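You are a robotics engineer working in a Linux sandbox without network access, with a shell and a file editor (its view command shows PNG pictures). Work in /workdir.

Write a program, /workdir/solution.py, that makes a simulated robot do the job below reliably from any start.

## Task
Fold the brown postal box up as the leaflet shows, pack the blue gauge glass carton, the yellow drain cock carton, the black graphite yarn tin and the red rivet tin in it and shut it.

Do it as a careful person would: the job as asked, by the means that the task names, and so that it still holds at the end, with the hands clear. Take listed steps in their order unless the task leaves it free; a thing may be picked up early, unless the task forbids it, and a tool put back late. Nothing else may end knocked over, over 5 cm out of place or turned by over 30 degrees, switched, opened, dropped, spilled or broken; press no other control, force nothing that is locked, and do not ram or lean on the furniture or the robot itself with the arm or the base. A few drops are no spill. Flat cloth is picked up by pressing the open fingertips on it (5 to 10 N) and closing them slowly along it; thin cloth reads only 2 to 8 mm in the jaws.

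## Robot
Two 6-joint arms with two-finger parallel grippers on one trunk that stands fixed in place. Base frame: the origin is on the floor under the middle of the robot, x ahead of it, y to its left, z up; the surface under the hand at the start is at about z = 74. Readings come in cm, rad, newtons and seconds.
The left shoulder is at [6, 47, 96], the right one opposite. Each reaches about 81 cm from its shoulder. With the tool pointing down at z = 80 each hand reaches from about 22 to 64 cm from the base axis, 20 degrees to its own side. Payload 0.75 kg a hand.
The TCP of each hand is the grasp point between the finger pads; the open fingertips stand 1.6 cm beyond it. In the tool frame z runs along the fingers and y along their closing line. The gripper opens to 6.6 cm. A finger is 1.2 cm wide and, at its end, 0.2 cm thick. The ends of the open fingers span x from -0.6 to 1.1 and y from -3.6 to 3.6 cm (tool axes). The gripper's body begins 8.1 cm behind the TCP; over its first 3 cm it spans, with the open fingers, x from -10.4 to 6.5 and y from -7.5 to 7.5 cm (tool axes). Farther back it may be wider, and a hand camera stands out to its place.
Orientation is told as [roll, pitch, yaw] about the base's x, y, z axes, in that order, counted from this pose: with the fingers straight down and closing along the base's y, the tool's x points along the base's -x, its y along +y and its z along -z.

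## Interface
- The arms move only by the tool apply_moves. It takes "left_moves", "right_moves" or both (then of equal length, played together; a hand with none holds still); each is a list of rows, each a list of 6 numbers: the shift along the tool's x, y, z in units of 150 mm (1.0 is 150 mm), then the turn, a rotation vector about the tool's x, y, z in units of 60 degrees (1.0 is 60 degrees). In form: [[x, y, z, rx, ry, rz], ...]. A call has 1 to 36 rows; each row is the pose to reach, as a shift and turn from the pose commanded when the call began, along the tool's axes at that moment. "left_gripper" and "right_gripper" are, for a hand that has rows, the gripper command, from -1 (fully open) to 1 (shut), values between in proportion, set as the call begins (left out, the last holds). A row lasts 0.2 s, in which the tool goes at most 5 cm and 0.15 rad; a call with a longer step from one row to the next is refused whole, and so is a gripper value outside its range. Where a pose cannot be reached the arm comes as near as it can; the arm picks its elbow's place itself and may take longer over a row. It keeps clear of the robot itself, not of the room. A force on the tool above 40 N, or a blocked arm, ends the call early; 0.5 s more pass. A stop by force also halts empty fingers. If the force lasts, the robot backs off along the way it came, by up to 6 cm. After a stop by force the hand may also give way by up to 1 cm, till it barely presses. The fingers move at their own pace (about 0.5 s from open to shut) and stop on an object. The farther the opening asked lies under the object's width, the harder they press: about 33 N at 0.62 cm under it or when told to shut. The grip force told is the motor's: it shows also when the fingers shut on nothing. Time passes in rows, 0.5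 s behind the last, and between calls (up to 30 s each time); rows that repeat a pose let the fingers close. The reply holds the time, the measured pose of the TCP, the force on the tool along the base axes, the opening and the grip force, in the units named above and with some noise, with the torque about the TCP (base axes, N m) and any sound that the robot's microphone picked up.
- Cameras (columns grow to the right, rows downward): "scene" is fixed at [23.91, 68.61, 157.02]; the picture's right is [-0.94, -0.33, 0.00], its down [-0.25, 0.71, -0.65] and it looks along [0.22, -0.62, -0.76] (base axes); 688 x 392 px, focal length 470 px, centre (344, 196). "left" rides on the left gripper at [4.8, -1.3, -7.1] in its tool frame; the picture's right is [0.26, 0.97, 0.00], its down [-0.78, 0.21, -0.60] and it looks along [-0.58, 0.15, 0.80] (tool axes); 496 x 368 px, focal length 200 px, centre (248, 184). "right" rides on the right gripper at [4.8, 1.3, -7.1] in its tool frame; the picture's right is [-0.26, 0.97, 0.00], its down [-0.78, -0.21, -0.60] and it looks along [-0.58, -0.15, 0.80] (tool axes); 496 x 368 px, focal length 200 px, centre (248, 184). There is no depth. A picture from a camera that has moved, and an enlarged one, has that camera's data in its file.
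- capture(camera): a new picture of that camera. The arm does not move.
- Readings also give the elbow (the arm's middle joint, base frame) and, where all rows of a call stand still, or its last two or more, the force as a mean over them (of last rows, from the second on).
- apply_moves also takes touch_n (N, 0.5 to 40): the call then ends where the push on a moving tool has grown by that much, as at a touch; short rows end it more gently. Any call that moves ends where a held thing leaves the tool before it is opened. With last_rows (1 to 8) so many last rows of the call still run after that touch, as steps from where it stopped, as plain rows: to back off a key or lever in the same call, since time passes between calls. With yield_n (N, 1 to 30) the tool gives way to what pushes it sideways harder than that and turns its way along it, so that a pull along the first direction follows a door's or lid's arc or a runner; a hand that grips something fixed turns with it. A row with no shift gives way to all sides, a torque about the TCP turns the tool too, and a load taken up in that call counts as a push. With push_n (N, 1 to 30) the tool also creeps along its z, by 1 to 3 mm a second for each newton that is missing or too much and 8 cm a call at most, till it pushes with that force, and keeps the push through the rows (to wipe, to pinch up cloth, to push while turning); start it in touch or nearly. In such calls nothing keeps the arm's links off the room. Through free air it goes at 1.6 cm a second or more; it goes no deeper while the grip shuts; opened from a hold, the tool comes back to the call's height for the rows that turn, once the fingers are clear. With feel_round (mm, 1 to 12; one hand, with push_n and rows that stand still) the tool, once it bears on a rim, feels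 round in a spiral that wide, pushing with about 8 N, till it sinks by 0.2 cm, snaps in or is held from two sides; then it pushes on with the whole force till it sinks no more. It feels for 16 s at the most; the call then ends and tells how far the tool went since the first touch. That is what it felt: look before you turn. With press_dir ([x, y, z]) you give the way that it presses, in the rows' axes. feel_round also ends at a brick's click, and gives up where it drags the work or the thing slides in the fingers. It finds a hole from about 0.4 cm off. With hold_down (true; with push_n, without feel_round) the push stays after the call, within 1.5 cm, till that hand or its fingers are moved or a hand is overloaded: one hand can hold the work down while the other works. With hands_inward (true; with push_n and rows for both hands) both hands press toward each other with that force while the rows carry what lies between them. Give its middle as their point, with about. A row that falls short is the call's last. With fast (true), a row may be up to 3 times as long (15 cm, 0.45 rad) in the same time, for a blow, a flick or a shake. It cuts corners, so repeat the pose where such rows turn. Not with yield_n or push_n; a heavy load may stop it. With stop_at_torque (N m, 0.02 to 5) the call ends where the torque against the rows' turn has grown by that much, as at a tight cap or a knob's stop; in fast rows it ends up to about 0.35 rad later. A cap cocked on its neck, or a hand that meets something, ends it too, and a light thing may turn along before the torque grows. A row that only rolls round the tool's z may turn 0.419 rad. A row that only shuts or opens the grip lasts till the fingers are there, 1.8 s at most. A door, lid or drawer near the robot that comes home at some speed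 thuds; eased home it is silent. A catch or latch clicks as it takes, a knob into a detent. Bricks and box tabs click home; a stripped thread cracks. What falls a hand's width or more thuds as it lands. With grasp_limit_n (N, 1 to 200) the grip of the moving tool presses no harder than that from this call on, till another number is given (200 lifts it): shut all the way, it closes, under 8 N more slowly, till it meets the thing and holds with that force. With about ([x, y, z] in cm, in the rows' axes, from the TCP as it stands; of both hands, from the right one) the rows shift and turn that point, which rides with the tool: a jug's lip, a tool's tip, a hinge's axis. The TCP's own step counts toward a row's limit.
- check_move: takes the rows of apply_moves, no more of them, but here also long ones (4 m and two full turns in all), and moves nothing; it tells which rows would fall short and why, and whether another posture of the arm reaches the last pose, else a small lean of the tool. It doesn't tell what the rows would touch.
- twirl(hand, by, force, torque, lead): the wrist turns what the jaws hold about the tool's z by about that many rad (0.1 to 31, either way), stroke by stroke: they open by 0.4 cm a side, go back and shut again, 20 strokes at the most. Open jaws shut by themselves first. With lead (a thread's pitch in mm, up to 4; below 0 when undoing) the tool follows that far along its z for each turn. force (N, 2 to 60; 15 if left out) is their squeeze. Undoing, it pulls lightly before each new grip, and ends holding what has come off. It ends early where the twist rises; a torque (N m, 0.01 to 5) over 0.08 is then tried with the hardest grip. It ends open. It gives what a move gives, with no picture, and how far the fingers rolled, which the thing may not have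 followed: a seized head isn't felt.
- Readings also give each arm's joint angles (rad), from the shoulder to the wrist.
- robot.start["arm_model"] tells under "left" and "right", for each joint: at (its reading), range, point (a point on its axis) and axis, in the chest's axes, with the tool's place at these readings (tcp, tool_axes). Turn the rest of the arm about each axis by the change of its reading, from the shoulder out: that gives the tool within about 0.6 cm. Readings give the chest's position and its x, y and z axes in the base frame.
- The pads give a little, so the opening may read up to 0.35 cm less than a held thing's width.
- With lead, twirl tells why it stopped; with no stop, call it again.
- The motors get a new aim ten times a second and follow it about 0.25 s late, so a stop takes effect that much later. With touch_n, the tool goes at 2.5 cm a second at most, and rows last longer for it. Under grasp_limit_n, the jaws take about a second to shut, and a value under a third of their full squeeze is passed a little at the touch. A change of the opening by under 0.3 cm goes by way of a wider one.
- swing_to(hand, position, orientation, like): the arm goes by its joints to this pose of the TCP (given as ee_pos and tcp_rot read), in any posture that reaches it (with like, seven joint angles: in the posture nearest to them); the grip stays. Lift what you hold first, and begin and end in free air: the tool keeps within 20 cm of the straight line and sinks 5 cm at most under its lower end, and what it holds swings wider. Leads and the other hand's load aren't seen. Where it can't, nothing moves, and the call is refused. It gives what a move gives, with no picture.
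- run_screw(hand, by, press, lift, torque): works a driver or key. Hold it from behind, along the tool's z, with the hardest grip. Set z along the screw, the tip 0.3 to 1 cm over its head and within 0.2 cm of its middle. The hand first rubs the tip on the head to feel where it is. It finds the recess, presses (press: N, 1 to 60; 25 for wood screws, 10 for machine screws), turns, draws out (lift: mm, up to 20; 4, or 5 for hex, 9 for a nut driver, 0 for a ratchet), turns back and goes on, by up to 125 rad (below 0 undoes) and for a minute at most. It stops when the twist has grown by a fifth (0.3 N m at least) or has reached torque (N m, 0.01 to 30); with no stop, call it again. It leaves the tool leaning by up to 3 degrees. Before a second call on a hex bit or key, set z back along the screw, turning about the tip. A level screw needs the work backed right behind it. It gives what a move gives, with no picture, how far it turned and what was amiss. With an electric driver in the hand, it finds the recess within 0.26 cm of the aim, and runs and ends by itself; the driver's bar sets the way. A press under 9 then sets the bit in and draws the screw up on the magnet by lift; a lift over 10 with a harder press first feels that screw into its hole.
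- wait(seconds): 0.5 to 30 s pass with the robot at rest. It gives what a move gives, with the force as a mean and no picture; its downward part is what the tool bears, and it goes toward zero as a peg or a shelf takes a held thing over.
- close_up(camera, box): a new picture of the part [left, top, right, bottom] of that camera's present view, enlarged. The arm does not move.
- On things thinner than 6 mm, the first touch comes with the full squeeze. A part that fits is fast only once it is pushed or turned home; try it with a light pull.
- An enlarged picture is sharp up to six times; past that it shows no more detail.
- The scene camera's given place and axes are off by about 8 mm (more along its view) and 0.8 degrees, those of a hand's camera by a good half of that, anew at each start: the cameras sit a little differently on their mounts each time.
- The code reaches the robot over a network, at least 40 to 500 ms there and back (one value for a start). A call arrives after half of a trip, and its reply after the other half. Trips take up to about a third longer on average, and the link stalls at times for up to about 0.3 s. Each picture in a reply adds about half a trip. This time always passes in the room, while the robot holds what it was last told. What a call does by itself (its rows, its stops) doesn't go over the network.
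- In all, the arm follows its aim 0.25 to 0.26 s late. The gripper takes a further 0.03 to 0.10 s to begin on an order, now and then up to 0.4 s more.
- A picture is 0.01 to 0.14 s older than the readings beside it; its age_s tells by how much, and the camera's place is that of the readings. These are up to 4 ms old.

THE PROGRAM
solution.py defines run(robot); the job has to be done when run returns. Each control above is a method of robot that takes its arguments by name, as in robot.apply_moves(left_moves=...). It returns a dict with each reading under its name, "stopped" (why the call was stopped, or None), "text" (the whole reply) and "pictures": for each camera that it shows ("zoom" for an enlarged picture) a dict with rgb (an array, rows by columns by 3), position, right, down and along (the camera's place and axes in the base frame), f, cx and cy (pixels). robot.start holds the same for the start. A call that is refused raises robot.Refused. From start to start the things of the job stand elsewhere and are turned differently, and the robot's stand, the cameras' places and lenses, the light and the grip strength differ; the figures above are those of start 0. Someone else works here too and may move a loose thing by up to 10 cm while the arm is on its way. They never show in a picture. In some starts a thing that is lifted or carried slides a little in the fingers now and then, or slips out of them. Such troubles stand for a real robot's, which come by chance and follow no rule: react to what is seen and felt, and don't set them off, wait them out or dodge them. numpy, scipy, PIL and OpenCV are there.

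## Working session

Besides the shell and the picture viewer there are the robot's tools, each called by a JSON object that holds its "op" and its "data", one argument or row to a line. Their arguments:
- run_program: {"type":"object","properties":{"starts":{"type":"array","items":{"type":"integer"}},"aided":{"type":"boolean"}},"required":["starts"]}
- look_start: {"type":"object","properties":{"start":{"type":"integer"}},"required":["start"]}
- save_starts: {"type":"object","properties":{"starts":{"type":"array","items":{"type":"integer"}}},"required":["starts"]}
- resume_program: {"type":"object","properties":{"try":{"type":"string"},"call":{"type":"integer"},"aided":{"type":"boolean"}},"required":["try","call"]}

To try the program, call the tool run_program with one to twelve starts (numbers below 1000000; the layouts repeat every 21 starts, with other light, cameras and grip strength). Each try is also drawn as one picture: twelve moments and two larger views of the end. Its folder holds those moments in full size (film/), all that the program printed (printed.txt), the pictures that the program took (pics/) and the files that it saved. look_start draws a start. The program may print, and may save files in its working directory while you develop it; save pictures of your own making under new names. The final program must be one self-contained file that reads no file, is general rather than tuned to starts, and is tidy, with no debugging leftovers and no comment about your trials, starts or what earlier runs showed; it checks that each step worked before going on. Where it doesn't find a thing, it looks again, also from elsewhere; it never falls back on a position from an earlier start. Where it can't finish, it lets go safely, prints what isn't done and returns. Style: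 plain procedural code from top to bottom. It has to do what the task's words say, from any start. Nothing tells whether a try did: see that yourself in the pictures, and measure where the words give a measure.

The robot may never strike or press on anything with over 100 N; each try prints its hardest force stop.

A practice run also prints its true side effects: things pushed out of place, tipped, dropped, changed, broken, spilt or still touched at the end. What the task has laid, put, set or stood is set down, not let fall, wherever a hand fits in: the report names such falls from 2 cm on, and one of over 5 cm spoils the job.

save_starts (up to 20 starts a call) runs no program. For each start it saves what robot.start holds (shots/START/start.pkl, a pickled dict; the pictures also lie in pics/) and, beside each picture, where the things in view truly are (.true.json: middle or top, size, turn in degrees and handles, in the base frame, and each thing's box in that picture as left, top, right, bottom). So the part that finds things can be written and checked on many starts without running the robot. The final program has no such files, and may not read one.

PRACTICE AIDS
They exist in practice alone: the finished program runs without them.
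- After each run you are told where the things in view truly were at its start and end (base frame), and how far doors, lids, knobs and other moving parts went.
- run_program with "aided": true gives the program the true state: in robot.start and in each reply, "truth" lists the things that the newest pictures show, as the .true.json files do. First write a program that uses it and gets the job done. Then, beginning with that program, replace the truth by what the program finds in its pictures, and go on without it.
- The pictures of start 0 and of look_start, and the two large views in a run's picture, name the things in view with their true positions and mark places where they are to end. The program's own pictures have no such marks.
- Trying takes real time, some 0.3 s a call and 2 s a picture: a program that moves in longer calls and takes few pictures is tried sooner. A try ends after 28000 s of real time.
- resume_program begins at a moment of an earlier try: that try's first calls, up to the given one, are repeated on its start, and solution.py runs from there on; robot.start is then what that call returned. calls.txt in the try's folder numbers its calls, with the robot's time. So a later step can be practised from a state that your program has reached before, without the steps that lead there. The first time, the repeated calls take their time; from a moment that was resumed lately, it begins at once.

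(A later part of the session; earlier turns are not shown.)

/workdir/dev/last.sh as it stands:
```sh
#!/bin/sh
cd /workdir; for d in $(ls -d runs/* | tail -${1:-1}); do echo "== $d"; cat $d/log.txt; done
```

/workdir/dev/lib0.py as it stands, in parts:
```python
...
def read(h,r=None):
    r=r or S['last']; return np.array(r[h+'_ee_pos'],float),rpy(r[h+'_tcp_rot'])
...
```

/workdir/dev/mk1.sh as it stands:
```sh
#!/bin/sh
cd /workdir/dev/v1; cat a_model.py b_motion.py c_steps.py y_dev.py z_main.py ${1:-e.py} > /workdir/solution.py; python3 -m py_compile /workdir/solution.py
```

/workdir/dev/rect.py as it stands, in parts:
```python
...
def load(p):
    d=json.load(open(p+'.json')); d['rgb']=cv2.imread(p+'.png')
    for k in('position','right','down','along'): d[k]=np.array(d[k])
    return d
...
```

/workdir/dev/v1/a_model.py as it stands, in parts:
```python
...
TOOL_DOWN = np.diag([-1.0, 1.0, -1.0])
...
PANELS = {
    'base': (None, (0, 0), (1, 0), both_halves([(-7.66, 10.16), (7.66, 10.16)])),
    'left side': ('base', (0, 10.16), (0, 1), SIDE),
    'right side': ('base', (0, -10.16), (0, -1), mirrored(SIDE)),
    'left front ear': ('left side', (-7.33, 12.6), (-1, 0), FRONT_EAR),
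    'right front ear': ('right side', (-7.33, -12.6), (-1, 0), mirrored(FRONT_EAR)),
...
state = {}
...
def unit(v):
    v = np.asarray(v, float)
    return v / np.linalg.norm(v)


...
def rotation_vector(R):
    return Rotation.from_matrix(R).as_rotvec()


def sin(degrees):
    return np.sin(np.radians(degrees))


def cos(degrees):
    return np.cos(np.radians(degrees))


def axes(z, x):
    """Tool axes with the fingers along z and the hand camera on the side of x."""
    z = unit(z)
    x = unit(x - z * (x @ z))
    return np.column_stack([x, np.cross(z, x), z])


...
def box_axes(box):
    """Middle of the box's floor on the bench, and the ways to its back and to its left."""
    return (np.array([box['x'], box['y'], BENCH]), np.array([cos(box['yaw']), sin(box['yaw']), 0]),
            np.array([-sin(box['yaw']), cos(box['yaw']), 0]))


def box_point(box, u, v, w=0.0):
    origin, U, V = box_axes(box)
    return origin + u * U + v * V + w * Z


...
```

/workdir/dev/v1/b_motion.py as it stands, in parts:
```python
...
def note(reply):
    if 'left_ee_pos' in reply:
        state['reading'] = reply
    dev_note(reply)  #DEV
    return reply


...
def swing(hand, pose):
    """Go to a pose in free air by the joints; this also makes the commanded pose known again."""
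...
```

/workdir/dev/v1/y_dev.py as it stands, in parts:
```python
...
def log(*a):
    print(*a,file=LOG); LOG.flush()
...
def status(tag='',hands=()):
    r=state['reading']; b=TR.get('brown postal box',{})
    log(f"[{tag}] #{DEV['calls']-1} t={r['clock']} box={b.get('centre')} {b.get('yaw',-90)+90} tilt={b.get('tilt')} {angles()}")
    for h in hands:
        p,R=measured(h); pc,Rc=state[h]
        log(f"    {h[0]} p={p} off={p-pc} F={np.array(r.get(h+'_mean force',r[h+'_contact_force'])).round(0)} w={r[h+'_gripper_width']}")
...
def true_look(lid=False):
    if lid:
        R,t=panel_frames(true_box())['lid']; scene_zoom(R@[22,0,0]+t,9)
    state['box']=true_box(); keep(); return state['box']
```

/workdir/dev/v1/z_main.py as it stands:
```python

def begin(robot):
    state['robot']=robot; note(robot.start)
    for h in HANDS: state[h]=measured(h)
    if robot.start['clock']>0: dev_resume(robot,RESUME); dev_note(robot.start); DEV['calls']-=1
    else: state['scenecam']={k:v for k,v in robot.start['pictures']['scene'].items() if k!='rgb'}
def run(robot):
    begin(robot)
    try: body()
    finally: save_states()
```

```bash
cd /workdir; cat > /tmp/fk.py <<'EOF'
import pickle,glob, numpy as np
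from scipy.spatial.transform import Rotation
np.set_printoptions(precision=3,suppress=True,linewidth=200)
d=pickle.load(open('shots/10/start.pkl','rb'))
def fk(h,q):
    m=d['arm_model'][h]; R=np.eye(3); t=np.zeros(3)
    for p,a,at,x in zip(m['point'],m['axis'],m['at'],q):
        Q=Rotation.from_rotvec(np.array(a)*(x-at)).as_matrix(); t=t+R@(p-Q@p); R=R@Q
    C=np.array(d['chest axes']).T
    return C@(R@m['tcp']+t)+d['chest position'],C@R@np.array(m['tool_axes']).T
for f in sorted(glob.glob('runs/02[3-6]_start10/[a-f]*.pkl'))[::2]:
    D=pickle.load(open(f,'rb')); l=D['last']
    for h in('left','right'):
        p,R=fk(h,l[h+'_joint angles']); Rm=Rotation.from_euler('xyz',l[h+'_tcp_rot']).as_matrix()@np.diag([-1,1,-1])
        print(h,p-l[h+'_ee_pos'],Rotation.from_matrix(R@Rm.T).as_rotvec(),end='  ')
    pic=D['pic']
    if D['cam']=='left':
        Rm=Rotation.from_euler('xyz',l['left_tcp_rot']).as_matrix()@np.diag([-1,1,-1]); print(Rm.T@(pic['position']-l['left_ee_pos']),Rm.T@pic['along'],end='')
    print()
EOF
python3 /tmp/fk.py
```

```text
left [-0.032 -0.047  0.01 ] [ 0.    -0.    -0.002]  right [-0.034 -0.02  -0.083] [-0.001  0.001  0.002]  [ 4.747 -1.138 -7.06 ] [-0.576  0.154  0.803]
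left [ 0.007 -0.032  0.02 ] [ 0.001 -0.     0.   ]  right [-0.014 -0.053 -0.08 ] [-0.002 -0.001  0.   ]  [ 4.731 -1.142 -7.058] [-0.576  0.153  0.803]
left [-0.013 -0.033 -0.007] [-0.    -0.    -0.001]  right [-0.02  -0.023 -0.02 ] [-0.001 -0.002  0.   ]  [ 4.711 -1.128 -7.063] [-0.575  0.154  0.803]
left [-0.01  -0.03   0.008] [-0.  0.  0.]  right [0.011 0.023 0.063] [-0.    -0.001 -0.001]  [ 4.739 -1.133 -7.059] [-0.575  0.154  0.803]
left [-0.051  0.02  -0.03 ] [ 0.002  0.001 -0.001]  right [ 0.026 -0.027 -0.078] [-0.002  0.    -0.001]  [ 4.748 -1.167 -7.043] [-0.576  0.153  0.803]
left [-0.023 -0.048 -0.02 ] [ 0.     0.002 -0.001]  right [ 0.051 -0.041 -0.065] [-0.002  0.    -0.001]  [ 4.733 -1.146 -7.119] [-0.575  0.155  0.803]
left [-0.006  0.    -0.015] [0.    0.001 0.001]  right [ 0.011 -0.041 -0.073] [-0.001  0.001  0.   ]  [ 4.745 -1.14  -7.067] [-0.575  0.154  0.803]
left [-0.029  0.003 -0.015] [ 0.001  0.    -0.001]  right [ 0.008 -0.034 -0.019] [-0.     0.     0.001]  [ 4.759 -1.138 -7.097] [-0.576  0.154  0.803]
left [-0.068  0.004 -0.036] [ 0.001  0.002 -0.002]  right [ 0.081 -0.009  0.082] [ 0.001 -0.001 -0.   ]  
left [-0.037 -0.024 -0.03 ] [-0.001 -0.     0.   ]  right [ 0.084 -0.068 -0.044] [-0.001 -0.001 -0.001]  [ 4.745 -1.114 -7.12 ] [-0.577  0.152  0.803]
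left [-0.03  -0.02   0.016] [-0.001 -0.     0.001]  right [ 0.081 -0.046 -0.029] [-0.    -0.001 -0.001]  [ 4.776 -1.142 -7.116] [-0.576  0.153  0.803]
```

```bash
cd /workdir; cat > dev/v1/e.py <<'EOF'
RESUME=''
def forward(hand,q):
    m=state['robot'].start['arm_model'][hand]; R,t=np.eye(3),np.array([0,0,96.0]); points=[]; ways=[]
    for p,a,at,x in zip(m['point'],m['axis'],m['at'],q):
        points.append(R@p+t); ways.append(R@a)
        Q=Rotation.from_rotvec(np.array(a)*(x-at)).as_matrix(); t=t+R@(p-Q@p); R=R@Q
    return R@m['tcp']+t,R@np.array(m['tool_axes']).T,np.array(points),np.array(ways)
def inverse(hand,pose,q):
    lo,hi=np.array(state['robot'].start['arm_model'][hand]['range']).T; q=np.array(q,float)
    for _ in range(60):
        p,R,points,ways=forward(hand,q)
        e=np.r_[(pose[0]-p)/20,rotation_vector(pose[1]@R.T)]
        if np.linalg.norm(e)<1e-3: return q
        J=np.hstack([np.cross(ways,p-points)/20,ways]).T
        d=J.T@np.linalg.solve(J@J.T+1e-3*np.eye(6),e); q=np.clip(q+d*min(1,0.4/np.abs(d).max()),lo+(hi>lo)*0.05,hi-(hi>lo)*0.05)
def body():
    box=true_look(); rng=np.random.default_rng(1); out=[]
    for hand,N in (('left',44),('right',14)):
        other='right' if hand=='left' else 'left'
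        swing(other,(np.array([25.0,-45 if other=='right' else 55,100.0]),TOOL_DOWN))
        n=0
        while n<N:
            lean=rng.uniform(0,55); az=rng.uniform(0,360); z=np.array([sin(lean)*cos(az),sin(lean)*sin(az),-cos(lean)])
            a=rng.uniform(0,360); R=axes(z,np.array([cos(a),sin(a),0]))
            look=R@np.array([-0.2,0.05,1]); look=unit(look)
            target=box_point(box,rng.uniform(-5,15),rng.uniform(-6,6))
            cam=target-look*rng.uniform(24,45); p=cam-R@[4.8,0,-7.1]
            if p[2]<88 or p[0]<20 or p[0]>58 or look[2]>-0.6: continue
            q=inverse(hand,(p,R),[0.6,0.3,0,1.5,rng.uniform(-2,2),rng.choice([-1,1,1]),rng.uniform(-2,2)])
            if q is None: continue
            try:
                note(state['robot'].swing_to(hand=hand,position=p.tolist(),orientation=Rotation.from_matrix(R@TOOL_DOWN).as_euler('xyz').tolist(),like=q.tolist()))
            except state['robot'].Refused as e: log('refused',str(e)[:80]); continue
            if n%2: note(state['robot'].wait(seconds=0.5))
            before={k:v for k,v in state['reading'].items() if k not in('pictures','truth','text')}
            r=state['robot'].capture(camera=hand); n+=1
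            out.append({'hand':hand,'pic':r['pictures'][hand],'before':before,'after':{k:v for k,v in r.items() if k not in('pictures','truth','text')},'goal':(p,R,q)})
    pickle.dump({'shots':out,'box':box,'start':state['robot'].start},open('calib.pkl','wb')); status('end')
EOF
sh dev/mk1.sh
```

```text
(no output)
```

{"op": "run_program", "data": {
  "starts": [10,1],
  "aided": true
}}

```text
start 10: the program ran to its end; ended at 262 s after 147 calls; force stops 0; side effects: none; picture: runs/027_start10/film.png
truly, at the start (base frame, cm): brown postal box middle [42.6, 28.2, 74.1], turned -63.0 degrees; blue gauge glass carton middle [43.2, -1.3, 76.0], turned -82.0 degrees; brown postal box inside top [42.8, 28.2, 74.3], turned -63.0 degrees; yellow drain cock carton middle [31.6, -2.5, 76.0], turned -82.0 degrees; black graphite yarn tin middle [44.5, -10.4, 75.9], turned -82.0 degrees; red rivet tin middle [32.9, -11.6, 75.9], turned -82.0 degrees; order board middle [37.6, -5.9, 74.5], turned -82.0 degrees; brown postal box front wall middle [33.6, 23.6, 74.1], turned to -0.0 degrees (shut 90.0, open 0.0); brown postal box wall top middle [31.2, 22.3, 74.1], turned to -0.0 degrees (shut 90.0, open 0.0); brown postal box inner wall middle [28.8, 21.1, 74.1], turned to -0.0 degrees (shut 90.0, open 0.0); brown postal box right front ear middle [39.2, 12.3, 74.1], turned to -0.0 degrees (shut 90.0, open 0.0); brown postal box right side middle [48.3, 17.0, 74.1], turned to 0.0 degrees (shut 90.0, open 0.0); brown postal box left front ear middle [27.8, 34.7, 74.1], turned to -0.0 degrees (shut 90.0, open 0.0); brown postal box left side middle [36.9, 39.4, 74.1], turned to 0.0 degrees (shut 90.0, open 0.0); brown postal box back wall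 middle [51.6, 32.7, 74.1], turned to -0.0 degrees (shut 90.0, open 0.0); brown postal box right back ear middle [57.2, 21.5, 74.1], turned to 0.0 degrees (shut 90.0, open 0.0)
truly, at the end (base frame, cm): brown postal box middle [42.6, 28.2, 74.1], turned -63.0 degrees; blue gauge glass carton middle [43.2, -1.3, 76.0], turned -82.0 degrees; brown postal box inside top [42.8, 28.2, 74.3], turned -63.0 degrees; black graphite yarn tin middle [44.5, -10.4, 75.9], turned -82.0 degrees; red rivet tin middle [32.9, -11.6, 75.9], turned -82.0 degrees; brown postal box inner wall middle [28.8, 21.1, 74.1], turned to -0.0 degrees (shut 90.0, open 0.0); brown postal box wall top middle [31.2, 22.3, 74.1], turned to -0.0 degrees (shut 90.0, open 0.0); brown postal box front wall middle [33.6, 23.6, 74.1], turned to -0.0 degrees (shut 90.0, open 0.0); brown postal box left front ear middle [27.8, 34.7, 74.1], turned to -0.0 degrees (shut 90.0, open 0.0); brown postal box right front ear middle [39.2, 12.3, 74.1], turned to -0.0 degrees (shut 90.0, open 0.0); brown postal box left side middle [36.9, 39.4, 74.1], turned to 0.0 degrees (shut 90.0, open 0.0); brown postal box left back ear middle [45.9, 43.9, 74.1], turned to 0.0 degrees (shut 90.0, open 0.0); brown postal box right side middle [48.3, 17.0, 74.1], turned to 0.0 degrees (shut 90.0, open 0.0); order board middle [37.6, -5.9, 74.5], turned -82.0 degrees; brown postal box left lid wing middle [55.1, 47.5, 74.1], turned to 0.0 degrees (shut 90.0, open 0.0); brown postal box back wall middle [51.6, 32.7, 74.1], turned to -0.0 degrees (shut 90.0, open 0.0)
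truly, parts that move: brown postal box front wall turns from 90 (shut) to 0 (open) degrees: -0 at the start, -0 to -0 on the way, -0 at the end; brown postal box wall top turns from 90 (shut) to 0 (open) degrees: -0 at the start, -0 to -0 on the way, -0 at the end; brown postal box inner wall turns from 90 (shut) to 0 (open) degrees: -0 at the start, -0 to -0 on the way, -0 at the end; brown postal box right front ear turns from 90 (shut) to 0 (open) degrees: -0 at the start, -0 to -0 on the way, -0 at the end; brown postal box right side turns from 90 (shut) to 0 (open) degrees: 0 at the start, 0 to 0 on the way, 0 at the end; brown postal box left front ear turns from 90 (shut) to 0 (open) degrees: -0 at the start, -0 to -0 on the way, -0 at the end; brown postal box left side turns from 90 (shut) to 0 (open) degrees: 0 at the start, 0 to 0 on the way, 0 at the end; brown postal box back wall turns from 90 (shut) to 0 (open) degrees: -0 at the start, -0 to -0 on the way, -0 at the end

start 1: the program ran to its end; ended at 224 s after 148 calls; force stops 0; side effects: none; picture: runs/027_start1/film.png
truly, at the start (base frame, cm): brown postal box middle [38.4, 24.9, 74.1], turned -64.0 degrees; blue gauge glass carton middle [39.8, -4.6, 76.0], turned -73.0 degrees; brown postal box inside top [38.6, 25.0, 74.3], turned -64.0 degrees; yellow drain cock carton middle [28.5, -7.7, 76.0], turned -73.0 degrees; black graphite yarn tin middle [42.5, -13.4, 75.9], turned -73.0 degrees; red rivet tin middle [31.2, -16.5, 75.9], turned -73.0 degrees; order board middle [35.0, -10.1, 74.5], turned -73.0 degrees; brown postal box front wall middle [29.4, 20.4, 74.1], turned to -0.0 degrees (shut 90.0, open 0.0); brown postal box wall top middle [26.9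, 19.2, 74.1], turned to -0.0 degrees (shut 90.0, open 0.0); brown postal box inner wall middle [24.5, 18.0, 74.1], turned to -0.0 degrees (shut 90.0, open 0.0); brown postal box right front ear middle [34.8, 9.1, 74.1], turned to -0.0 degrees (shut 90.0, open 0.0); brown postal box right side middle [44.0, 13.6, 74.1], turned to 0.0 degrees (shut 90.0, open 0.0); brown postal box left front ear middle [23.7, 31.6, 74.1], turned to -0.0 degrees (shut 90.0, open 0.0); brown postal box left side middle [32.8, 36.2, 74.1], turned to 0.0 degrees (shut 90.0, open 0.0); brown postal box back wall middle [47.4, 29.4, 74.1], turned to -0.0 degrees (shut 90.0, open 0.0); brown postal box right back ear middle [53.0, 18.1, 74.1], turned to 0.0 degrees (shut 90.0, open 0.0)
truly, at the end (base frame, cm): brown postal box middle [38.4, 24.9, 74.1], turned -64.0 degrees; blue gauge glass carton middle [39.8, -4.6, 76.0], turned -73.0 degrees; brown postal box inside top [38.6, 25.0, 74.3], turned -64.0 degrees; yellow drain cock carton middle [28.5, -7.7, 76.0], turned -73.0 degrees; black graphite yarn tin middle [42.5, -13.4, 75.9], turned -73.0 degrees; red rivet tin middle [31.2, -16.5, 75.9], turned -73.0 degrees; brown postal box inner wall middle [24.5, 18.0, 74.1], turned to -0.0 degrees (shut 90.0, open 0.0); brown postal box wall top middle [26.9, 19.2, 74.1], turned to -0.0 degrees (shut 90.0, open 0.0); brown postal box front wall middle [29.4, 20.4, 74.1], turned to -0.0 degrees (shut 90.0, open 0.0); brown postal box right front ear middle [34.8, 9.1, 74.1], turned to -0.0 degrees (shut 90.0, open 0.0); brown postal box left side middle [32.8, 36.2, 74.1], turned to 0.0 degrees (shut 90.0, open 0.0); brown postal box left back ear middle [41.8, 40.6, 74.1], turned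 to 0.0 degrees (shut 90.0, open 0.0); brown postal box left front ear middle [23.7, 31.6, 74.1], turned to -0.0 degrees (shut 90.0, open 0.0); brown postal box right side middle [44.0, 13.6, 74.1], turned to 0.0 degrees (shut 90.0, open 0.0); order board middle [35.0, -10.1, 74.5], turned -73.0 degrees; brown postal box left lid wing middle [51.1, 44.1, 74.1], turned to 0.0 degrees (shut 90.0, open 0.0)
truly, parts that move: brown postal box front wall turns from 90 (shut) to 0 (open) degrees: -0 at the start, -0 to -0 on the way, -0 at the end; brown postal box wall top turns from 90 (shut) to 0 (open) degrees: -0 at the start, -0 to -0 on the way, -0 at the end; brown postal box inner wall turns from 90 (shut) to 0 (open) degrees: -0 at the start, -0 to -0 on the way, -0 at the end; brown postal box right front ear turns from 90 (shut) to 0 (open) degrees: -0 at the start, -0 to -0 on the way, -0 at the end; brown postal box right side turns from 90 (shut) to 0 (open) degrees: 0 at the start, 0 to 0 on the way, 0 at the end; brown postal box left front ear turns from 90 (shut) to 0 (open) degrees: -0 at the start, -0 to -0 on the way, -0 at the end; brown postal box left side turns from 90 (shut) to 0 (open) degrees: 0 at the start, 0 to 0 on the way, 0 at the end; brown postal box back wall turns from 90 (shut) to 0 (open) degrees: -0 at the start, -0 to -0 on the way, -0 at the end
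```

```bash
cd /workdir; sh /workdir/dev/last.sh 2
```

```text
== runs/027_start1
refused it found no way there; nothing moved
[end] #89 t=223.6 box=[38.4, 24.9, 74.1] 26.0 tilt=0 
== runs/027_start10
[end] #89 t=261.4 box=[42.6, 28.2, 74.1] 27.0 tilt=0 
```

```bash
cd /workdir; python3 - <<'EOF'
import pickle,cv2,numpy as np
ims=[]
for s in (10,1):
    D=pickle.load(open(f'runs/027_start{s}/calib.pkl','rb'))
    ims+=[cv2.resize(o['pic']['rgb'][...,::-1],None,fx=0.62,fy=0.62,interpolation=cv2.INTER_AREA) for o in D['shots'][:6]+D['shots'][-2:]]
cv2.imwrite('/tmp/m.png',np.vstack([np.hstack(ims[i:i+4]) for i in range(0,16,4)]))
EOF
```

```text
(no output)
```

View /tmp/m.png

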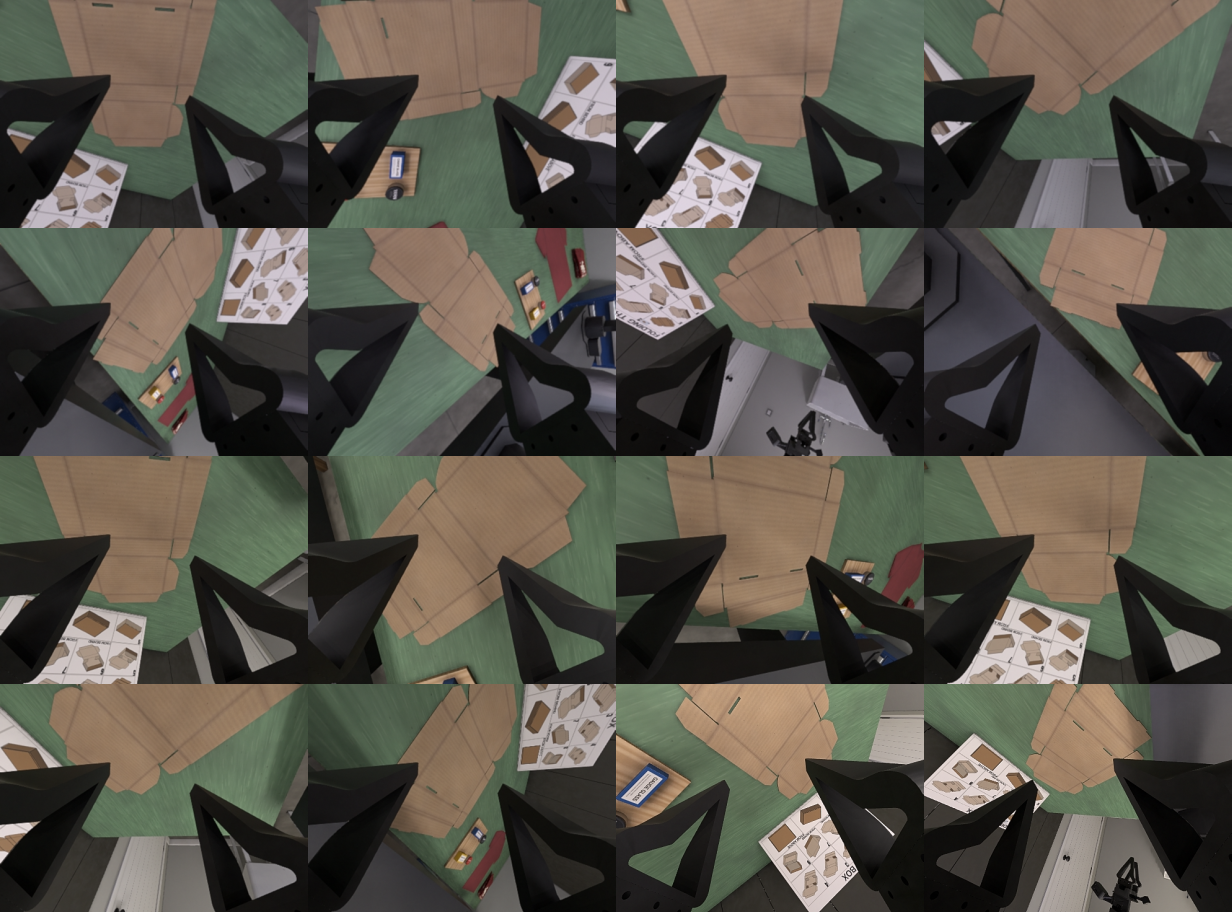

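```bash
mkdir -p /workdir/dev/cal; cd /workdir/dev/cal; cat > fitcam.py <<'EOF'
import sys,pickle,cv2,numpy as np
exec(open('/workdir/dev/v1/a_model.py').read())
from scipy.optimize import least_squares
np.set_printoptions(precision=2,suppress=True,linewidth=200)
def project(d,P):
    Q=np.asarray(P,float)-d['position']; z=Q@d['along']
    return np.stack([d['cx']+d['f']*(Q@d['right'])/z,d['cy']+d['f']*(Q@d['down'])/z],-1)
def outline_points(step=0.6):
    pts=[];tan=[]
    polys=[np.array(v[3],np.float32) for v in PANELS.values()]
    for P in polys:
        area=cv2.contourArea(P,True)
        for a,b in zip(P,np.roll(P,-1,0)):
            L=np.linalg.norm(b-a)
            if L<0.6: continue
            d=(b-a)/L; n=np.array([d[1],-d[0]])*np.sign(area)
            for t in np.arange(0.35,L-0.3,step):
                p=a+d*t
                if any(cv2.pointPolygonTest(Q,tuple(map(float,p+n*k)),False)>=0 for Q in polys for k in (0.1,0.4,0.8)): continue
                if p[0]<-17.7 and 3.7<abs(p[1])<7.6:
                    if not 4.5<abs(p[1])<6.9: continue
                    p=np.array([-18.3,p[1]])
                pts.append(p); tan.append(n)
    return np.array(pts),np.array(tan)
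PTS,NRM=outline_points()
def masks(rgb):
    r,g,b=cv2.split(rgb.astype(np.float32)); warm=(r-g)/(r+g+30)
    card=np.clip((warm-0.02)/0.05,0,1)*np.clip((0.27-warm)/0.05,0,1)*np.clip((r-45)/20,0,1)*np.clip((g-b)/(g+b+30)/0.03,0,1)
    bench=np.clip((-warm-0.02)/0.05,0,1)
    return r,card,bench
def sample(im,uv): return cv2.remap(im,(uv[...,0]-0.5).astype(np.float32),(uv[...,1]-0.5).astype(np.float32),cv2.INTER_LINEAR)
def cam_with(d,x):
    Q=Rotation.from_rotvec(x[3:6]).as_matrix()
    return {**d,'position':d['position']+x[:3],'right':Q@d['right'],'down':Q@d['down'],'along':Q@d['along']}
def world(box):
    o,U,V=box_axes(box); return o+PTS[:,:1]*U+PTS[:,1:]*V+0.3*Z, NRM[:,:1]*U+NRM[:,1:]*V
def find_edges(d,M,P,N,reach):
    r,card,bench=M
    uv=project(d,P); t=project(d,P+0.1*np.cross(Z,N))-uv; t/=np.linalg.norm(t,axis=1)[:,None]; n=np.c_[t[:,1],-t[:,0]]
    n*=np.sign(np.sum(n*(project(d,P+0.1*N)-uv),1))[:,None]
    w=np.maximum(0,np.sum(n*(project(d,P-0.3*Z)-uv),1))
    s=np.arange(-reach,reach+0.01,0.5); line=uv[:,None]+s[None,:,None]*n[:,None]; nn=n[:,None]
    grad=sample(r,line-nn)-sample(r,line+nn)
    score=sample(card,line-2*nn)*sample(bench,line+(2.5+w[:,None,None])*nn)*grad*(1-0.3*(s/reach)**2)
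    k=np.clip(score.argmax(1),1,len(s)-2); i=np.arange(len(P))
    for _ in range(3):
        k=np.clip(k+np.argmax([grad[i,k-1],grad[i,k],grad[i,k+1]],0)-1,1,len(s)-2)
    a,b,c=grad[i,k-1],grad[i,k],grad[i,k+1]
    off=s[k]+0.25*np.clip((a-c)/np.minimum(a-2*b+c,-1e-6),-2,2)
    ok=(score.max(1)>8)&((P-d['position'])@d['along']>3)
    return ok,uv+off[:,None]*n,n
def fit(pic,box):
    M=masks(pic['rgb']); P,N=world(box); best=(-1,None)
    vis=(P-pic['position'])@pic['along']>5
    for a in np.radians([-6,-3,0,3,6]):
        x=np.r_[0,0,0,a*pic['along']]; d=cam_with(pic,x)
        ui,uo=project(d,(P-0.6*N)[vis]),project(d,(P+0.6*N)[vis])
        g=np.arange(-28,29,2.0); S=np.stack(np.meshgrid(g,g),-1).reshape(-1,1,2)
        sc=(sample(M[1],ui+S)*sample(M[2],uo+S)).sum(1)
        if sc.max()>best[0]:
            du,dv=S[sc.argmax(),0]/pic['f']/1.2; best=(sc.max(),np.r_[0,0,0,a*pic['along']-du*pic['down']+dv*pic['right']])
    x=best[1]
    for reach in (14,8,4,3,3):
        ok,e,n=find_edges(cam_with(pic,x),M,P,N,reach)
        f=lambda x:np.r_[np.sum((project(cam_with(pic,x),P[ok])-e[ok])*n[ok],1),x[:3]*0.1*reach/3]
        sol=least_squares(f,x,loss='soft_l1',f_scale=reach/8,x_scale=[1,1,1,.03,.03,.03]); x=sol.x
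    res=f(x)[:-3]; cov=np.linalg.inv(sol.jac.T@sol.jac)
    return x,ok,e,n,res,np.sqrt(np.diag(cov))
if __name__=='__main__':
  for s in (10,1):
    D=pickle.load(open(f'/workdir/runs/027_start{s}/calib.pkl','rb')); ims=[]; allres=[]
    for i,o in enumerate(D['shots']):
        x,ok,e,n,res,sd=fit(o['pic'],D['box']); o.update(x=x,ok=ok,e=e,n=n,res=res,sd=sd)
        if i%4==0: print(s,i,o['hand'],ok.sum(),f'{np.median(np.abs(res)):.2f} {np.std(res):.2f}',x[:3],np.degrees(x[3:]),'sd',sd[:3].max().round(2))
        im=cv2.resize(o['pic']['rgb'][...,::-1],None,fx=1.2,fy=1.2)
        for p,k in zip(project(cam_with(o['pic'],x),world(D['box'])[0]),ok):
            if np.abs(p).max()<2000: cv2.circle(im,tuple((p*1.2).astype(int)),1,(0,0,255) if k else (255,255,0),-1)
        ims.append(im)
    pickle.dump(D,open(f'cal{s}.pkl','wb'))
  cv2.imwrite('/tmp/m.png',np.vstack([np.hstack(ims[i:i+2]) for i in (0,4)]))
EOF
time python3 fitcam.py
```

```text
10 0 left 134 0.08 0.19 [0.24 0.38 0.85] [1.2  1.06 1.31] sd 0.29
10 4 left 157 0.08 0.33 [-0.04  0.43  0.53] [-0.48  1.4   0.99] sd 0.17
10 8 left 114 0.12 0.36 [0.76 0.31 0.97] [1.16 0.55 1.2 ] sd 0.23
10 12 left 115 0.11 0.31 [ 0.48 -0.05  0.64] [1.19 1.4  2.14] sd 0.49
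10 16 left 127 0.09 0.18 [-0.09  0.67  0.54] [0.5  0.64 1.64] sd 0.2
10 20 left 214 0.11 0.27 [0.46 0.17 0.55] [-2.45  0.92  0.37] sd 0.14
10 24 left 121 0.15 0.36 [ 0.54 -0.13  0.63] [0.24 1.   2.03] sd 0.11
10 28 left 156 0.12 0.41 [ 0.24 -0.36  0.59] [-0.01 -0.97  1.22] sd 0.25
10 32 left 126 0.12 0.22 [0.37 0.44 0.71] [-0.19  1.11  1.11] sd 0.16
10 36 left 135 0.08 0.24 [1.09 0.2  1.1 ] [-1.28  0.14  0.95] sd 0.51
10 40 left 186 0.10 0.27 [0.73 0.22 0.79] [-0.15  1.48  1.23] sd 0.23
10 44 right 94 0.09 0.26 [-0.52 -0.4   0.93] [ 2.44  1.75 -1.43] sd 0.7
10 48 right 201 0.11 0.33 [-1.09 -0.64  0.71] [ 0.37  3.48 -1.19] sd 0.17
10 52 right 119 0.10 0.39 [-0.06 -0.51  1.25] [ 3.29  1.36 -1.51] sd 0.18
10 56 right 163 0.12 0.49 [-1.19 -0.76  0.3 ] [ 0.06  3.23 -1.8 ] sd 0.21
1 0 left 129 0.08 0.15 [ 0.56  0.33 -0.04] [4.15 1.3  1.34] sd 0.26
1 4 left 115 0.09 0.18 [ 0.55  0.39 -0.34] [2.95 1.12 1.44] sd 0.24
1 8 left 138 0.10 0.19 [ 1.69 -0.46 -0.68] [ 3.69 -1.13  2.66] sd 0.33
1 12 left 119 0.10 0.23 [0.33 0.39 0.11] [4.36 0.4  3.14] sd 0.43
1 16 left 110 0.10 0.22 [ 0.43 -0.09 -0.13] [3.43 3.26 0.49] sd 0.43
1 20 left 128 0.12 0.28 [0.16 0.03 0.79] [ 3.7  -2.58  2.63] sd 0.19
1 24 left 93 0.13 0.49 [ 0.47  0.41 -0.17] [3.7  0.41 1.58] sd 0.21
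1 28 left 83 0.09 0.36 [ 0.7   0.5  -0.19] [3.19 1.5  1.42] sd 0.47
1 32 left 142 0.12 0.34 [ 0.79  0.33 -0.43] [3.54 1.85 2.59] sd 0.32
1 36 left 163 0.09 0.26 [ 0.68 -0.17 -0.2 ] [4.75 3.87 0.39] sd 0.23
1 40 left 139 0.08 0.13 [ 1.58 -0.58 -0.09] [-0.97 -4.33  1.4 ] sd 0.32
1 44 right 160 0.13 0.47 [-1.26  0.62  0.61] [ 0.5  -0.15  2.08] sd 0.13
1 48 right 121 0.15 0.41 [-0.47  0.21  0.84] [-0.47 -1.72  1.15] sd 0.28
1 52 right 103 0.12 0.42 [-0.71  0.    0.4 ] [-0.36 -0.94  1.75] sd 0.16
1 56 right 132 0.12 0.21 [-0.37  0.4   0.68] [ 0.98 -1.91  0.5 ] sd 0.19
real	0m5.573s
user	0m5.445s
sys	0m0.713s
```

View /tmp/m.png

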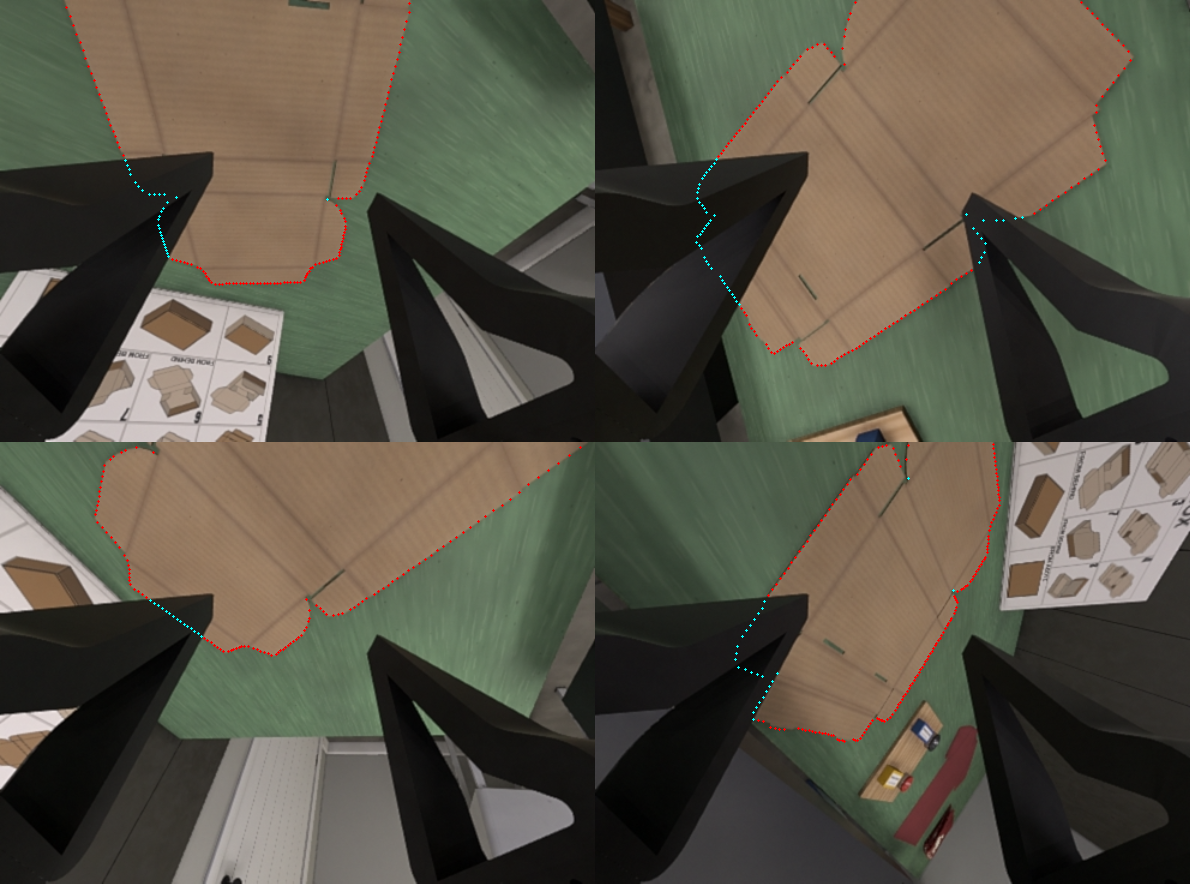

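```bash
cd /workdir/dev/cal; cat > glob.py.txt <<'EOF'
EOF
rm glob.py.txt; cat > gfit.py <<'EOF'
from fitcam import *
def forward(m,q):
    R,t=np.eye(3),np.array([0,0,96.0]); points=[]; ways=[]
    for p,a,at,x in zip(m['point'],m['axis'],m['at'],q):
        points.append(R@p+t); ways.append(R@a)
        Q=cv2.Rodrigues(np.array(a)*(x-at))[0]; t=t+R@(p-Q@p); R=R@Q
    return R@m['tcp']+t,R@np.array(m['tool_axes']).T,np.array(points),np.array(ways)
J=[0,1,3,4,5,6]
def torques(p,R,points,ways):
    ms=[(0.8,(points[1]+points[3])/2,1),(0.7,(points[3]+points[5])/2,3),(0.35,(points[5]+points[6])/2,5),(0.75,p+R@[0.8,0,-9.5],6)]
    return np.array([sum(m*9.81*np.cross(c-points[j],-Z)@ways[j]/100 for m,c,k in ms if k>=j) for j in J])
def prep(D,hand):
    m=D['start']['arm_model'][hand]; S=[o for o in D['shots'] if o['hand']==hand and o['ok'].sum()>60 and np.std(o['res'])<0.7]
    for o in S:
        o['q']=np.array(o['after'][hand+'_joint angles']); o['fk']=forward(m,o['q']); o['tau']=torques(*o['fk'])
    return m,S
def true_cam(o,dq,mount,fs=0):
    p,R,points,ways=o['fk']; pic=o['pic']; c=pic['position']+R@mount[:3]; Q=cv2.Rodrigues(R@mount[3:])[0]
    for j,d in zip(J[::-1],dq[::-1]):
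        T=cv2.Rodrigues(ways[j]*d)[0]; c=points[j]+T@(c-points[j]); Q=T@Q; p=points[j]+T@(p-points[j])
    return {**pic,'position':c,'right':Q@pic['right'],'down':Q@pic['down'],'along':Q@pic['along'],'f':pic['f']*(1+fs)},p
def run(D,hand,use):
    m,S=prep(D,hand)
    def parts(x,o): return x[:6]+('c' in use)*x[12:18]*o['tau']+('b' in use)*x[18:24]*np.tanh(o['tau']/0.03)
    def f(x):
        P,_=world({**D['box'],'yaw':D['box']['yaw']+x[24]}); out=[]
        for o in S:
            d,_=true_cam(o,parts(x,o),x[6:12],x[25]*('f' in use)); k=o['ok']; out.append(np.sum((project(d,P[k])-o['e'][k])*o['n'][k],1)[::3])
        return np.r_[np.concatenate(out),x/np.r_[[.05]*6,[.5]*3,[.02]*3,[.02]*6,[.02]*6,.3,.01]*0.5]
    sol=least_squares(f,np.zeros(26),loss='soft_l1',f_scale=0.5,x_scale=np.r_[[.01]*6,[.3]*3,[.01]*3,[.01]*12,.3,.01]); x=sol.x; r=f(x)[:-26]
    print(hand,use,len(S),f'med {np.median(abs(r)):.2f} rms {r.std():.2f}','off',np.degrees(x[:6]),'mount',x[6:9],np.degrees(x[9:12]),'\n    comp',np.degrees(x[12:18]),'back',np.degrees(x[18:24]),x[24:].round(4))
    return x,S,parts
if __name__=='__main__':
  for s in (10,1):
    D=pickle.load(open(f'cal{s}.pkl','rb'))
    for use in ('','c','b','cbf'): x,S,parts=run(D,'left',use)
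    run(D,'right','cb')
EOF
time python3 gfit.py
```

```text
Traceback (most recent call last):
  File "/workdir/dev/cal/gfit.py", line 36, in <module>
    for use in ('','c','b','cbf'): x,S,parts=run(D,'left',use)
                                             ~~~^^^^^^^^^^^^^^
  File "/workdir/dev/cal/gfit.py", line 23, in run
    m,S=prep(D,hand)
        ~~~~^^^^^^^^
  File "/workdir/dev/cal/gfit.py", line 15, in prep
    o['q']=np.array(o['after'][hand+'_joint angles']); o['fk']=forward(m,o['q']); o['tau']=torques(*o['fk'])
                    ~~~~~~~~~~^^^^^^^^^^^^^^^^^^^^^^
KeyError: 'left_joint angles'

real	0m0.600s
user	0m0.702s
sys	0m0.070s
```

```bash
cd /workdir/dev/cal; sed -i "s/o\['after'\]\[hand/o['before'][hand/" gfit.py; time python3 gfit.py; python3 -c "
import pickle; D=pickle.load(open('cal1.pkl','rb')); print(D['shots'][0]['after'])"
```

```text
left  44 med 0.64 rms 1.18 off [  -0.62   -0.9     0.57    0.21    1.2  -100.55] mount [-6.78 -3.52 -0.27] [  -1.13   -0.36 -102.35] 
    comp [0. 0. 0. 0. 0. 0.] back [0. 0. 0. 0. 0. 0.] [1.08 0.  ]
left c 44 med 0.44 rms 0.82 off [ -0.52   0.96   0.25   0.17   1.24 -35.65] mount [-1.32 -2.51 -0.7 ] [ -0.61  -0.75 -37.2 ] 
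    comp [ 0.   -0.11 -0.11 -1.22 -0.59  2.94] back [0. 0. 0. 0. 0. 0.] [0.74 0.  ]
left b 44 med 0.61 rms 1.10 off [ -0.61  -0.65   0.44   0.22   1.19 -92.82] mount [-6.11 -3.78 -0.33] [ -1.06  -0.52 -94.65] 
    comp [-0.  0.  0.  0. -0.  0.] back [-0.   -0.1   0.07 -0.13  0.04  0.07] [1.1 0. ]
left cbf 44 med 0.42 rms 0.79 off [ -0.51   0.79   0.29   0.16   1.25 -47.29] mount [-2.16 -3.1  -0.66] [ -0.67  -0.68 -48.81] 
    comp [ 0.   -0.1  -0.12 -1.35 -0.78 -0.29] back [-0.    0.12  0.05  0.06  0.07  0.15] [ 0.71 -0.  ]
right cb 14 med 0.24 rms 0.49 off [-0.21 -0.51  0.11  2.63 -1.77  0.91] mount [ 0.08  0.03 -1.04] [-0.2  -0.39 -0.4 ] 
    comp [-0.    0.06 -0.03 -0.08 -0.57 -0.13] back [ 0.   -0.08  0.02  0.04  0.3   0.1 ] [0.5 0. ]
left  44 med 0.58 rms 1.16 off [ 0.42 -0.35 -0.32 -2.75  2.69 -4.7 ] mount [-0.26 -0.51  0.49] [-0.1   0.11 -8.96] 
    comp [0. 0. 0. 0. 0. 0.] back [0. 0. 0. 0. 0. 0.] [1.62 0.  ]
left c 44 med 0.44 rms 0.83 off [ 0.54  1.18 -1.05 -2.9   2.69 -4.51] mount [-0.22 -0.41  0.26] [-0.03  0.07 -8.44] 
    comp [-0.   -0.14  0.08 -0.64 -0.22 -2.32] back [0. 0. 0. 0. 0. 0.] [1.11 0.  ]
left b 44 med 0.55 rms 0.99 off [ 0.49 82.44 -0.35 -2.81  2.68 -2.61] mount [-0.16 -0.24  0.42] [ 0.03  0.05 -6.71] 
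    comp [-0.  0.  0.  0. -0. -0.] back [  0.   -82.62  -0.06  -0.12   0.05   0.02] [1.4 0. ]
left cbf 44 med 0.43 rms 0.82 off [ 0.54  1.99 -0.81 -2.89  2.69 -3.54] mount [-0.15 -0.31  0.22] [ 0.01  0.06 -7.48] 
    comp [ 0.   -0.13  0.06 -0.57 -0.38 -0.39] back [-0.   -0.86 -0.13 -0.03  0.04 -0.08] [1.14 0.  ]
right cb 14 med 0.23 rms 0.43 off [ 0.85 -0.41  0.14 -1.04 -0.93 -0.66] mount [-0.17  0.28 -0.4 ] [-0.3  -0.37  0.04] 
    comp [-0.    0.04 -0.1   0.57  0.28 -0.17] back [-0.   -0.07  0.02 -0.07 -0.08  0.07] [0.54 0.  ]
{'stopped': None, 'taken': ''}
real	0m35.014s
user	1m0.145s
sys	0m0.154s
```

```bash
cd /workdir/dev/cal; cat > gfit2.py <<'EOF'
from gfit import *
def solve(f,x,sig,iters=8,c=0.5):
    for _ in range(iters):
        r=f(x); Jm=np.array([(f(x+d)-r)/1e-3 for d in np.diag(sig)*1e-3]).T; w=1/(1+(r/c/2)**2)
        x=x-sig*np.linalg.solve(Jm.T@(Jm*w[:,None])/NS**2+np.eye(len(x)),Jm.T@(w*r)/NS**2+x/sig)
    return x
NS=1.0
def feats(o,use):
    q=o['q'][J]; F=[np.ones(6)]; sg=[.04]
    if 'c' in use: F.append(o['tau']); sg.append(.02)
    if 'b' in use: F.append(np.tanh(o['tau']/0.03)); sg.append(.01)
    if 'd' in use: F.append(np.sign(o['goal'][2]-o['q'])[J]); sg.append(.01)
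    if 's' in use: F+= [np.sin(q),np.cos(q)]; sg+=[.01,.01]
    if 'g' in use: F+= [q]; sg+=[.01]
    return np.array(F),np.repeat(sg,6)
def run(D,hand,use,show=False):
    m,S=prep(D,hand)
    for o in S: o['F'],sg=feats(o,use)
    sig=np.r_[[.4]*3,[.01]*3,.005*('f' in use)+1e-6,.3+3*('y' in use),[1e-3+('y' in use)]*3,sg]
    def f(x,split=False):
        P,_=world({'x':D['box']['x']+x[8],'y':D['box']['y']+x[9],'yaw':D['box']['yaw']+x[7]}); P=P+x[10]*Z; out=[]
        for o in S:
            d,_=true_cam(o,(x[11:].reshape(-1,6)*o['F']).sum(0),x[:6],x[6]); k=o['ok']; out.append(np.sum((project(d,P[k])-o['e'][k])*o['n'][k],1)[::3])
        return out if split else np.concatenate(out)
    x=solve(f,np.zeros(len(sig)),sig,6); r=f(x)
    print(hand,use,len(S),f'med {np.median(abs(r)):.2f} rms {r.std():.2f}','mount',x[:3],np.degrees(x[3:6]),x[6:11].round(3)); 
    if show: print(np.degrees(x[11:].reshape(-1,6))); print(np.array([np.sqrt(np.mean(a**2)) for a in f(x,True)]))
    return x,S
if __name__=='__main__':
  for s in (10,1):
    D=pickle.load(open(f'cal{s}.pkl','rb'))
    for use in ('y','cy','cyd','cys','cyg','cybdsgf'): x,S=run(D,'left',use,use in('cy','cybdsgf'))
EOF
time python3 gfit2.py
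```

```text
left y 44 med 0.27 rms 0.53 mount [ 0.25  0.16 -0.56] [-0.52 -0.79 -0.24] [-0.    0.42 -0.79  0.21 -0.52]
left cy 44 med 0.25 rms 0.50 mount [ 0.21  0.21 -0.86] [-0.45 -0.74 -0.2 ] [-0.    0.44 -0.84  0.23 -0.09]
[[-0.43 -0.45  0.75  0.14  1.24  1.15]
 [ 0.    0.03  0.02 -0.41 -0.31 -1.13]]
[0.28 0.56 0.21 0.18 0.51 0.47 0.18 1.31 0.51 0.61 0.29 0.25 0.67 0.63 0.34 0.22 0.3  0.34 0.38 0.39 0.63 0.67 0.45 0.32 0.72 0.25 0.66 0.2  0.63 0.23 0.32 0.27 0.58 0.64 0.35 0.55 0.47 0.43 0.45
 0.49 0.36 0.4  0.39 0.58]
left cyd 44 med 0.25 rms 0.49 mount [ 0.2   0.22 -0.87] [-0.44 -0.74 -0.21] [-0.    0.43 -0.83  0.23 -0.09]
left cys 44 med 0.20 rms 0.42 mount [ 0.18  0.22 -0.93] [-0.42 -0.72 -0.19] [-0.    0.5  -0.72  0.22  0.04]
left cyg 44 med 0.22 rms 0.46 mount [ 0.19  0.23 -0.86] [-0.42 -0.72 -0.16] [-0.    0.44 -0.72  0.19 -0.09]
left cybdsgf 44 med 0.20 rms 0.41 mount [ 0.17  0.23 -0.91] [-0.43 -0.7  -0.21] [-0.    0.48 -0.7   0.21  0.03]
[[-0.26 -0.88  0.98  0.15  1.24  1.11]
 [ 0.    0.22 -0.17 -0.64 -0.29 -0.05]
 [ 0.   -0.05  0.06  0.05  0.01 -0.08]
 [-0.    0.05 -0.01 -0.01  0.    0.01]
 [-0.15 -0.57 -0.09 -0.02  0.16 -0.08]
 [-0.17 -0.27 -0.06 -0.    0.08 -0.03]
 [-0.03 -0.59  0.03 -0.    0.05  0.04]]
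[0.23 0.45 0.19 0.23 0.4  0.32 0.2  1.04 0.61 0.57 0.28 0.21 0.5  0.69 0.21 0.25 0.27 0.32 0.31 0.34 0.37 0.66 0.35 0.37 0.6  0.25 0.42 0.25 0.51 0.17 0.3  0.2  0.42 0.43 0.34 0.47 0.32 0.43 0.34
 0.43 0.4  0.27 0.25 0.39]
left y 44 med 0.28 rms 0.55 mount [-0.04  0.09  0.02] [-0.22  0.14 -0.31] [ 0.    0.98 -0.59  0.38  0.04]
left cy 44 med 0.25 rms 0.52 mount [-0.02  0.08  0.22] [-0.24  0.14 -0.33] [ 0.    0.99 -0.58  0.37 -0.28]
[[ 0.41  0.39 -0.67 -2.88  2.73  3.36]
 [ 0.   -0.03  0.15  0.33  0.11 -0.99]]
[0.3  1.56 0.61 0.26 0.31 0.76 0.47 0.25 1.04 0.51 0.37 0.23 0.37 0.29 0.47 0.29 0.25 0.27 0.33 0.34 0.6  0.42 0.73 0.43 0.71 0.36 0.23 0.55 0.5  0.38 0.27 0.52 0.45 0.82 0.39 0.4  0.42 0.38 0.41
 0.41 0.45 0.3  0.38 0.49]
left cyd 44 med 0.24 rms 0.51 mount [-0.04  0.08  0.2 ] [-0.24  0.16 -0.32] [-0.    0.96 -0.59  0.38 -0.25]
left cys 44 med 0.23 rms 0.46 mount [-0.02  0.09  0.21] [-0.23  0.15 -0.29] [ 0.    0.94 -0.59  0.34 -0.33]
left cyg 44 med 0.23 rms 0.47 mount [-0.03  0.08  0.19] [-0.24  0.16 -0.31] [ 0.    1.03 -0.54  0.35 -0.32]
left cybdsgf 44 med 0.20 rms 0.44 mount [-0.04  0.09  0.23] [-0.23  0.16 -0.28] [-0.    0.96 -0.59  0.34 -0.36]
[[ 0.28  0.53 -0.42 -2.9   2.74  3.48]
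 [ 0.   -0.03  0.16  0.4   0.27 -0.  ]
 [ 0.    0.03 -0.03 -0.01 -0.02 -0.11]
 [-0.   -0.04 -0.02 -0.01 -0.01  0.01]
 [-0.16 -0.05 -0.09 -0.03 -0.08 -0.01]
 [ 0.27 -0.14 -0.1   0.01 -0.07 -0.07]
 [ 0.13  0.01 -0.11 -0.03 -0.    0.  ]]
[0.33 1.2  0.43 0.26 0.34 0.54 0.39 0.25 0.6  0.39 0.33 0.28 0.44 0.27 0.45 0.29 0.28 0.29 0.29 0.43 0.56 0.38 0.56 0.47 0.68 0.39 0.26 0.4  0.41 0.37 0.23 0.56 0.35 0.66 0.4  0.39 0.42 0.4  0.38
 0.36 0.19 0.29 0.51 0.5 ]
real	0m10.780s
user	0m16.800s
sys	0m0.101s
```

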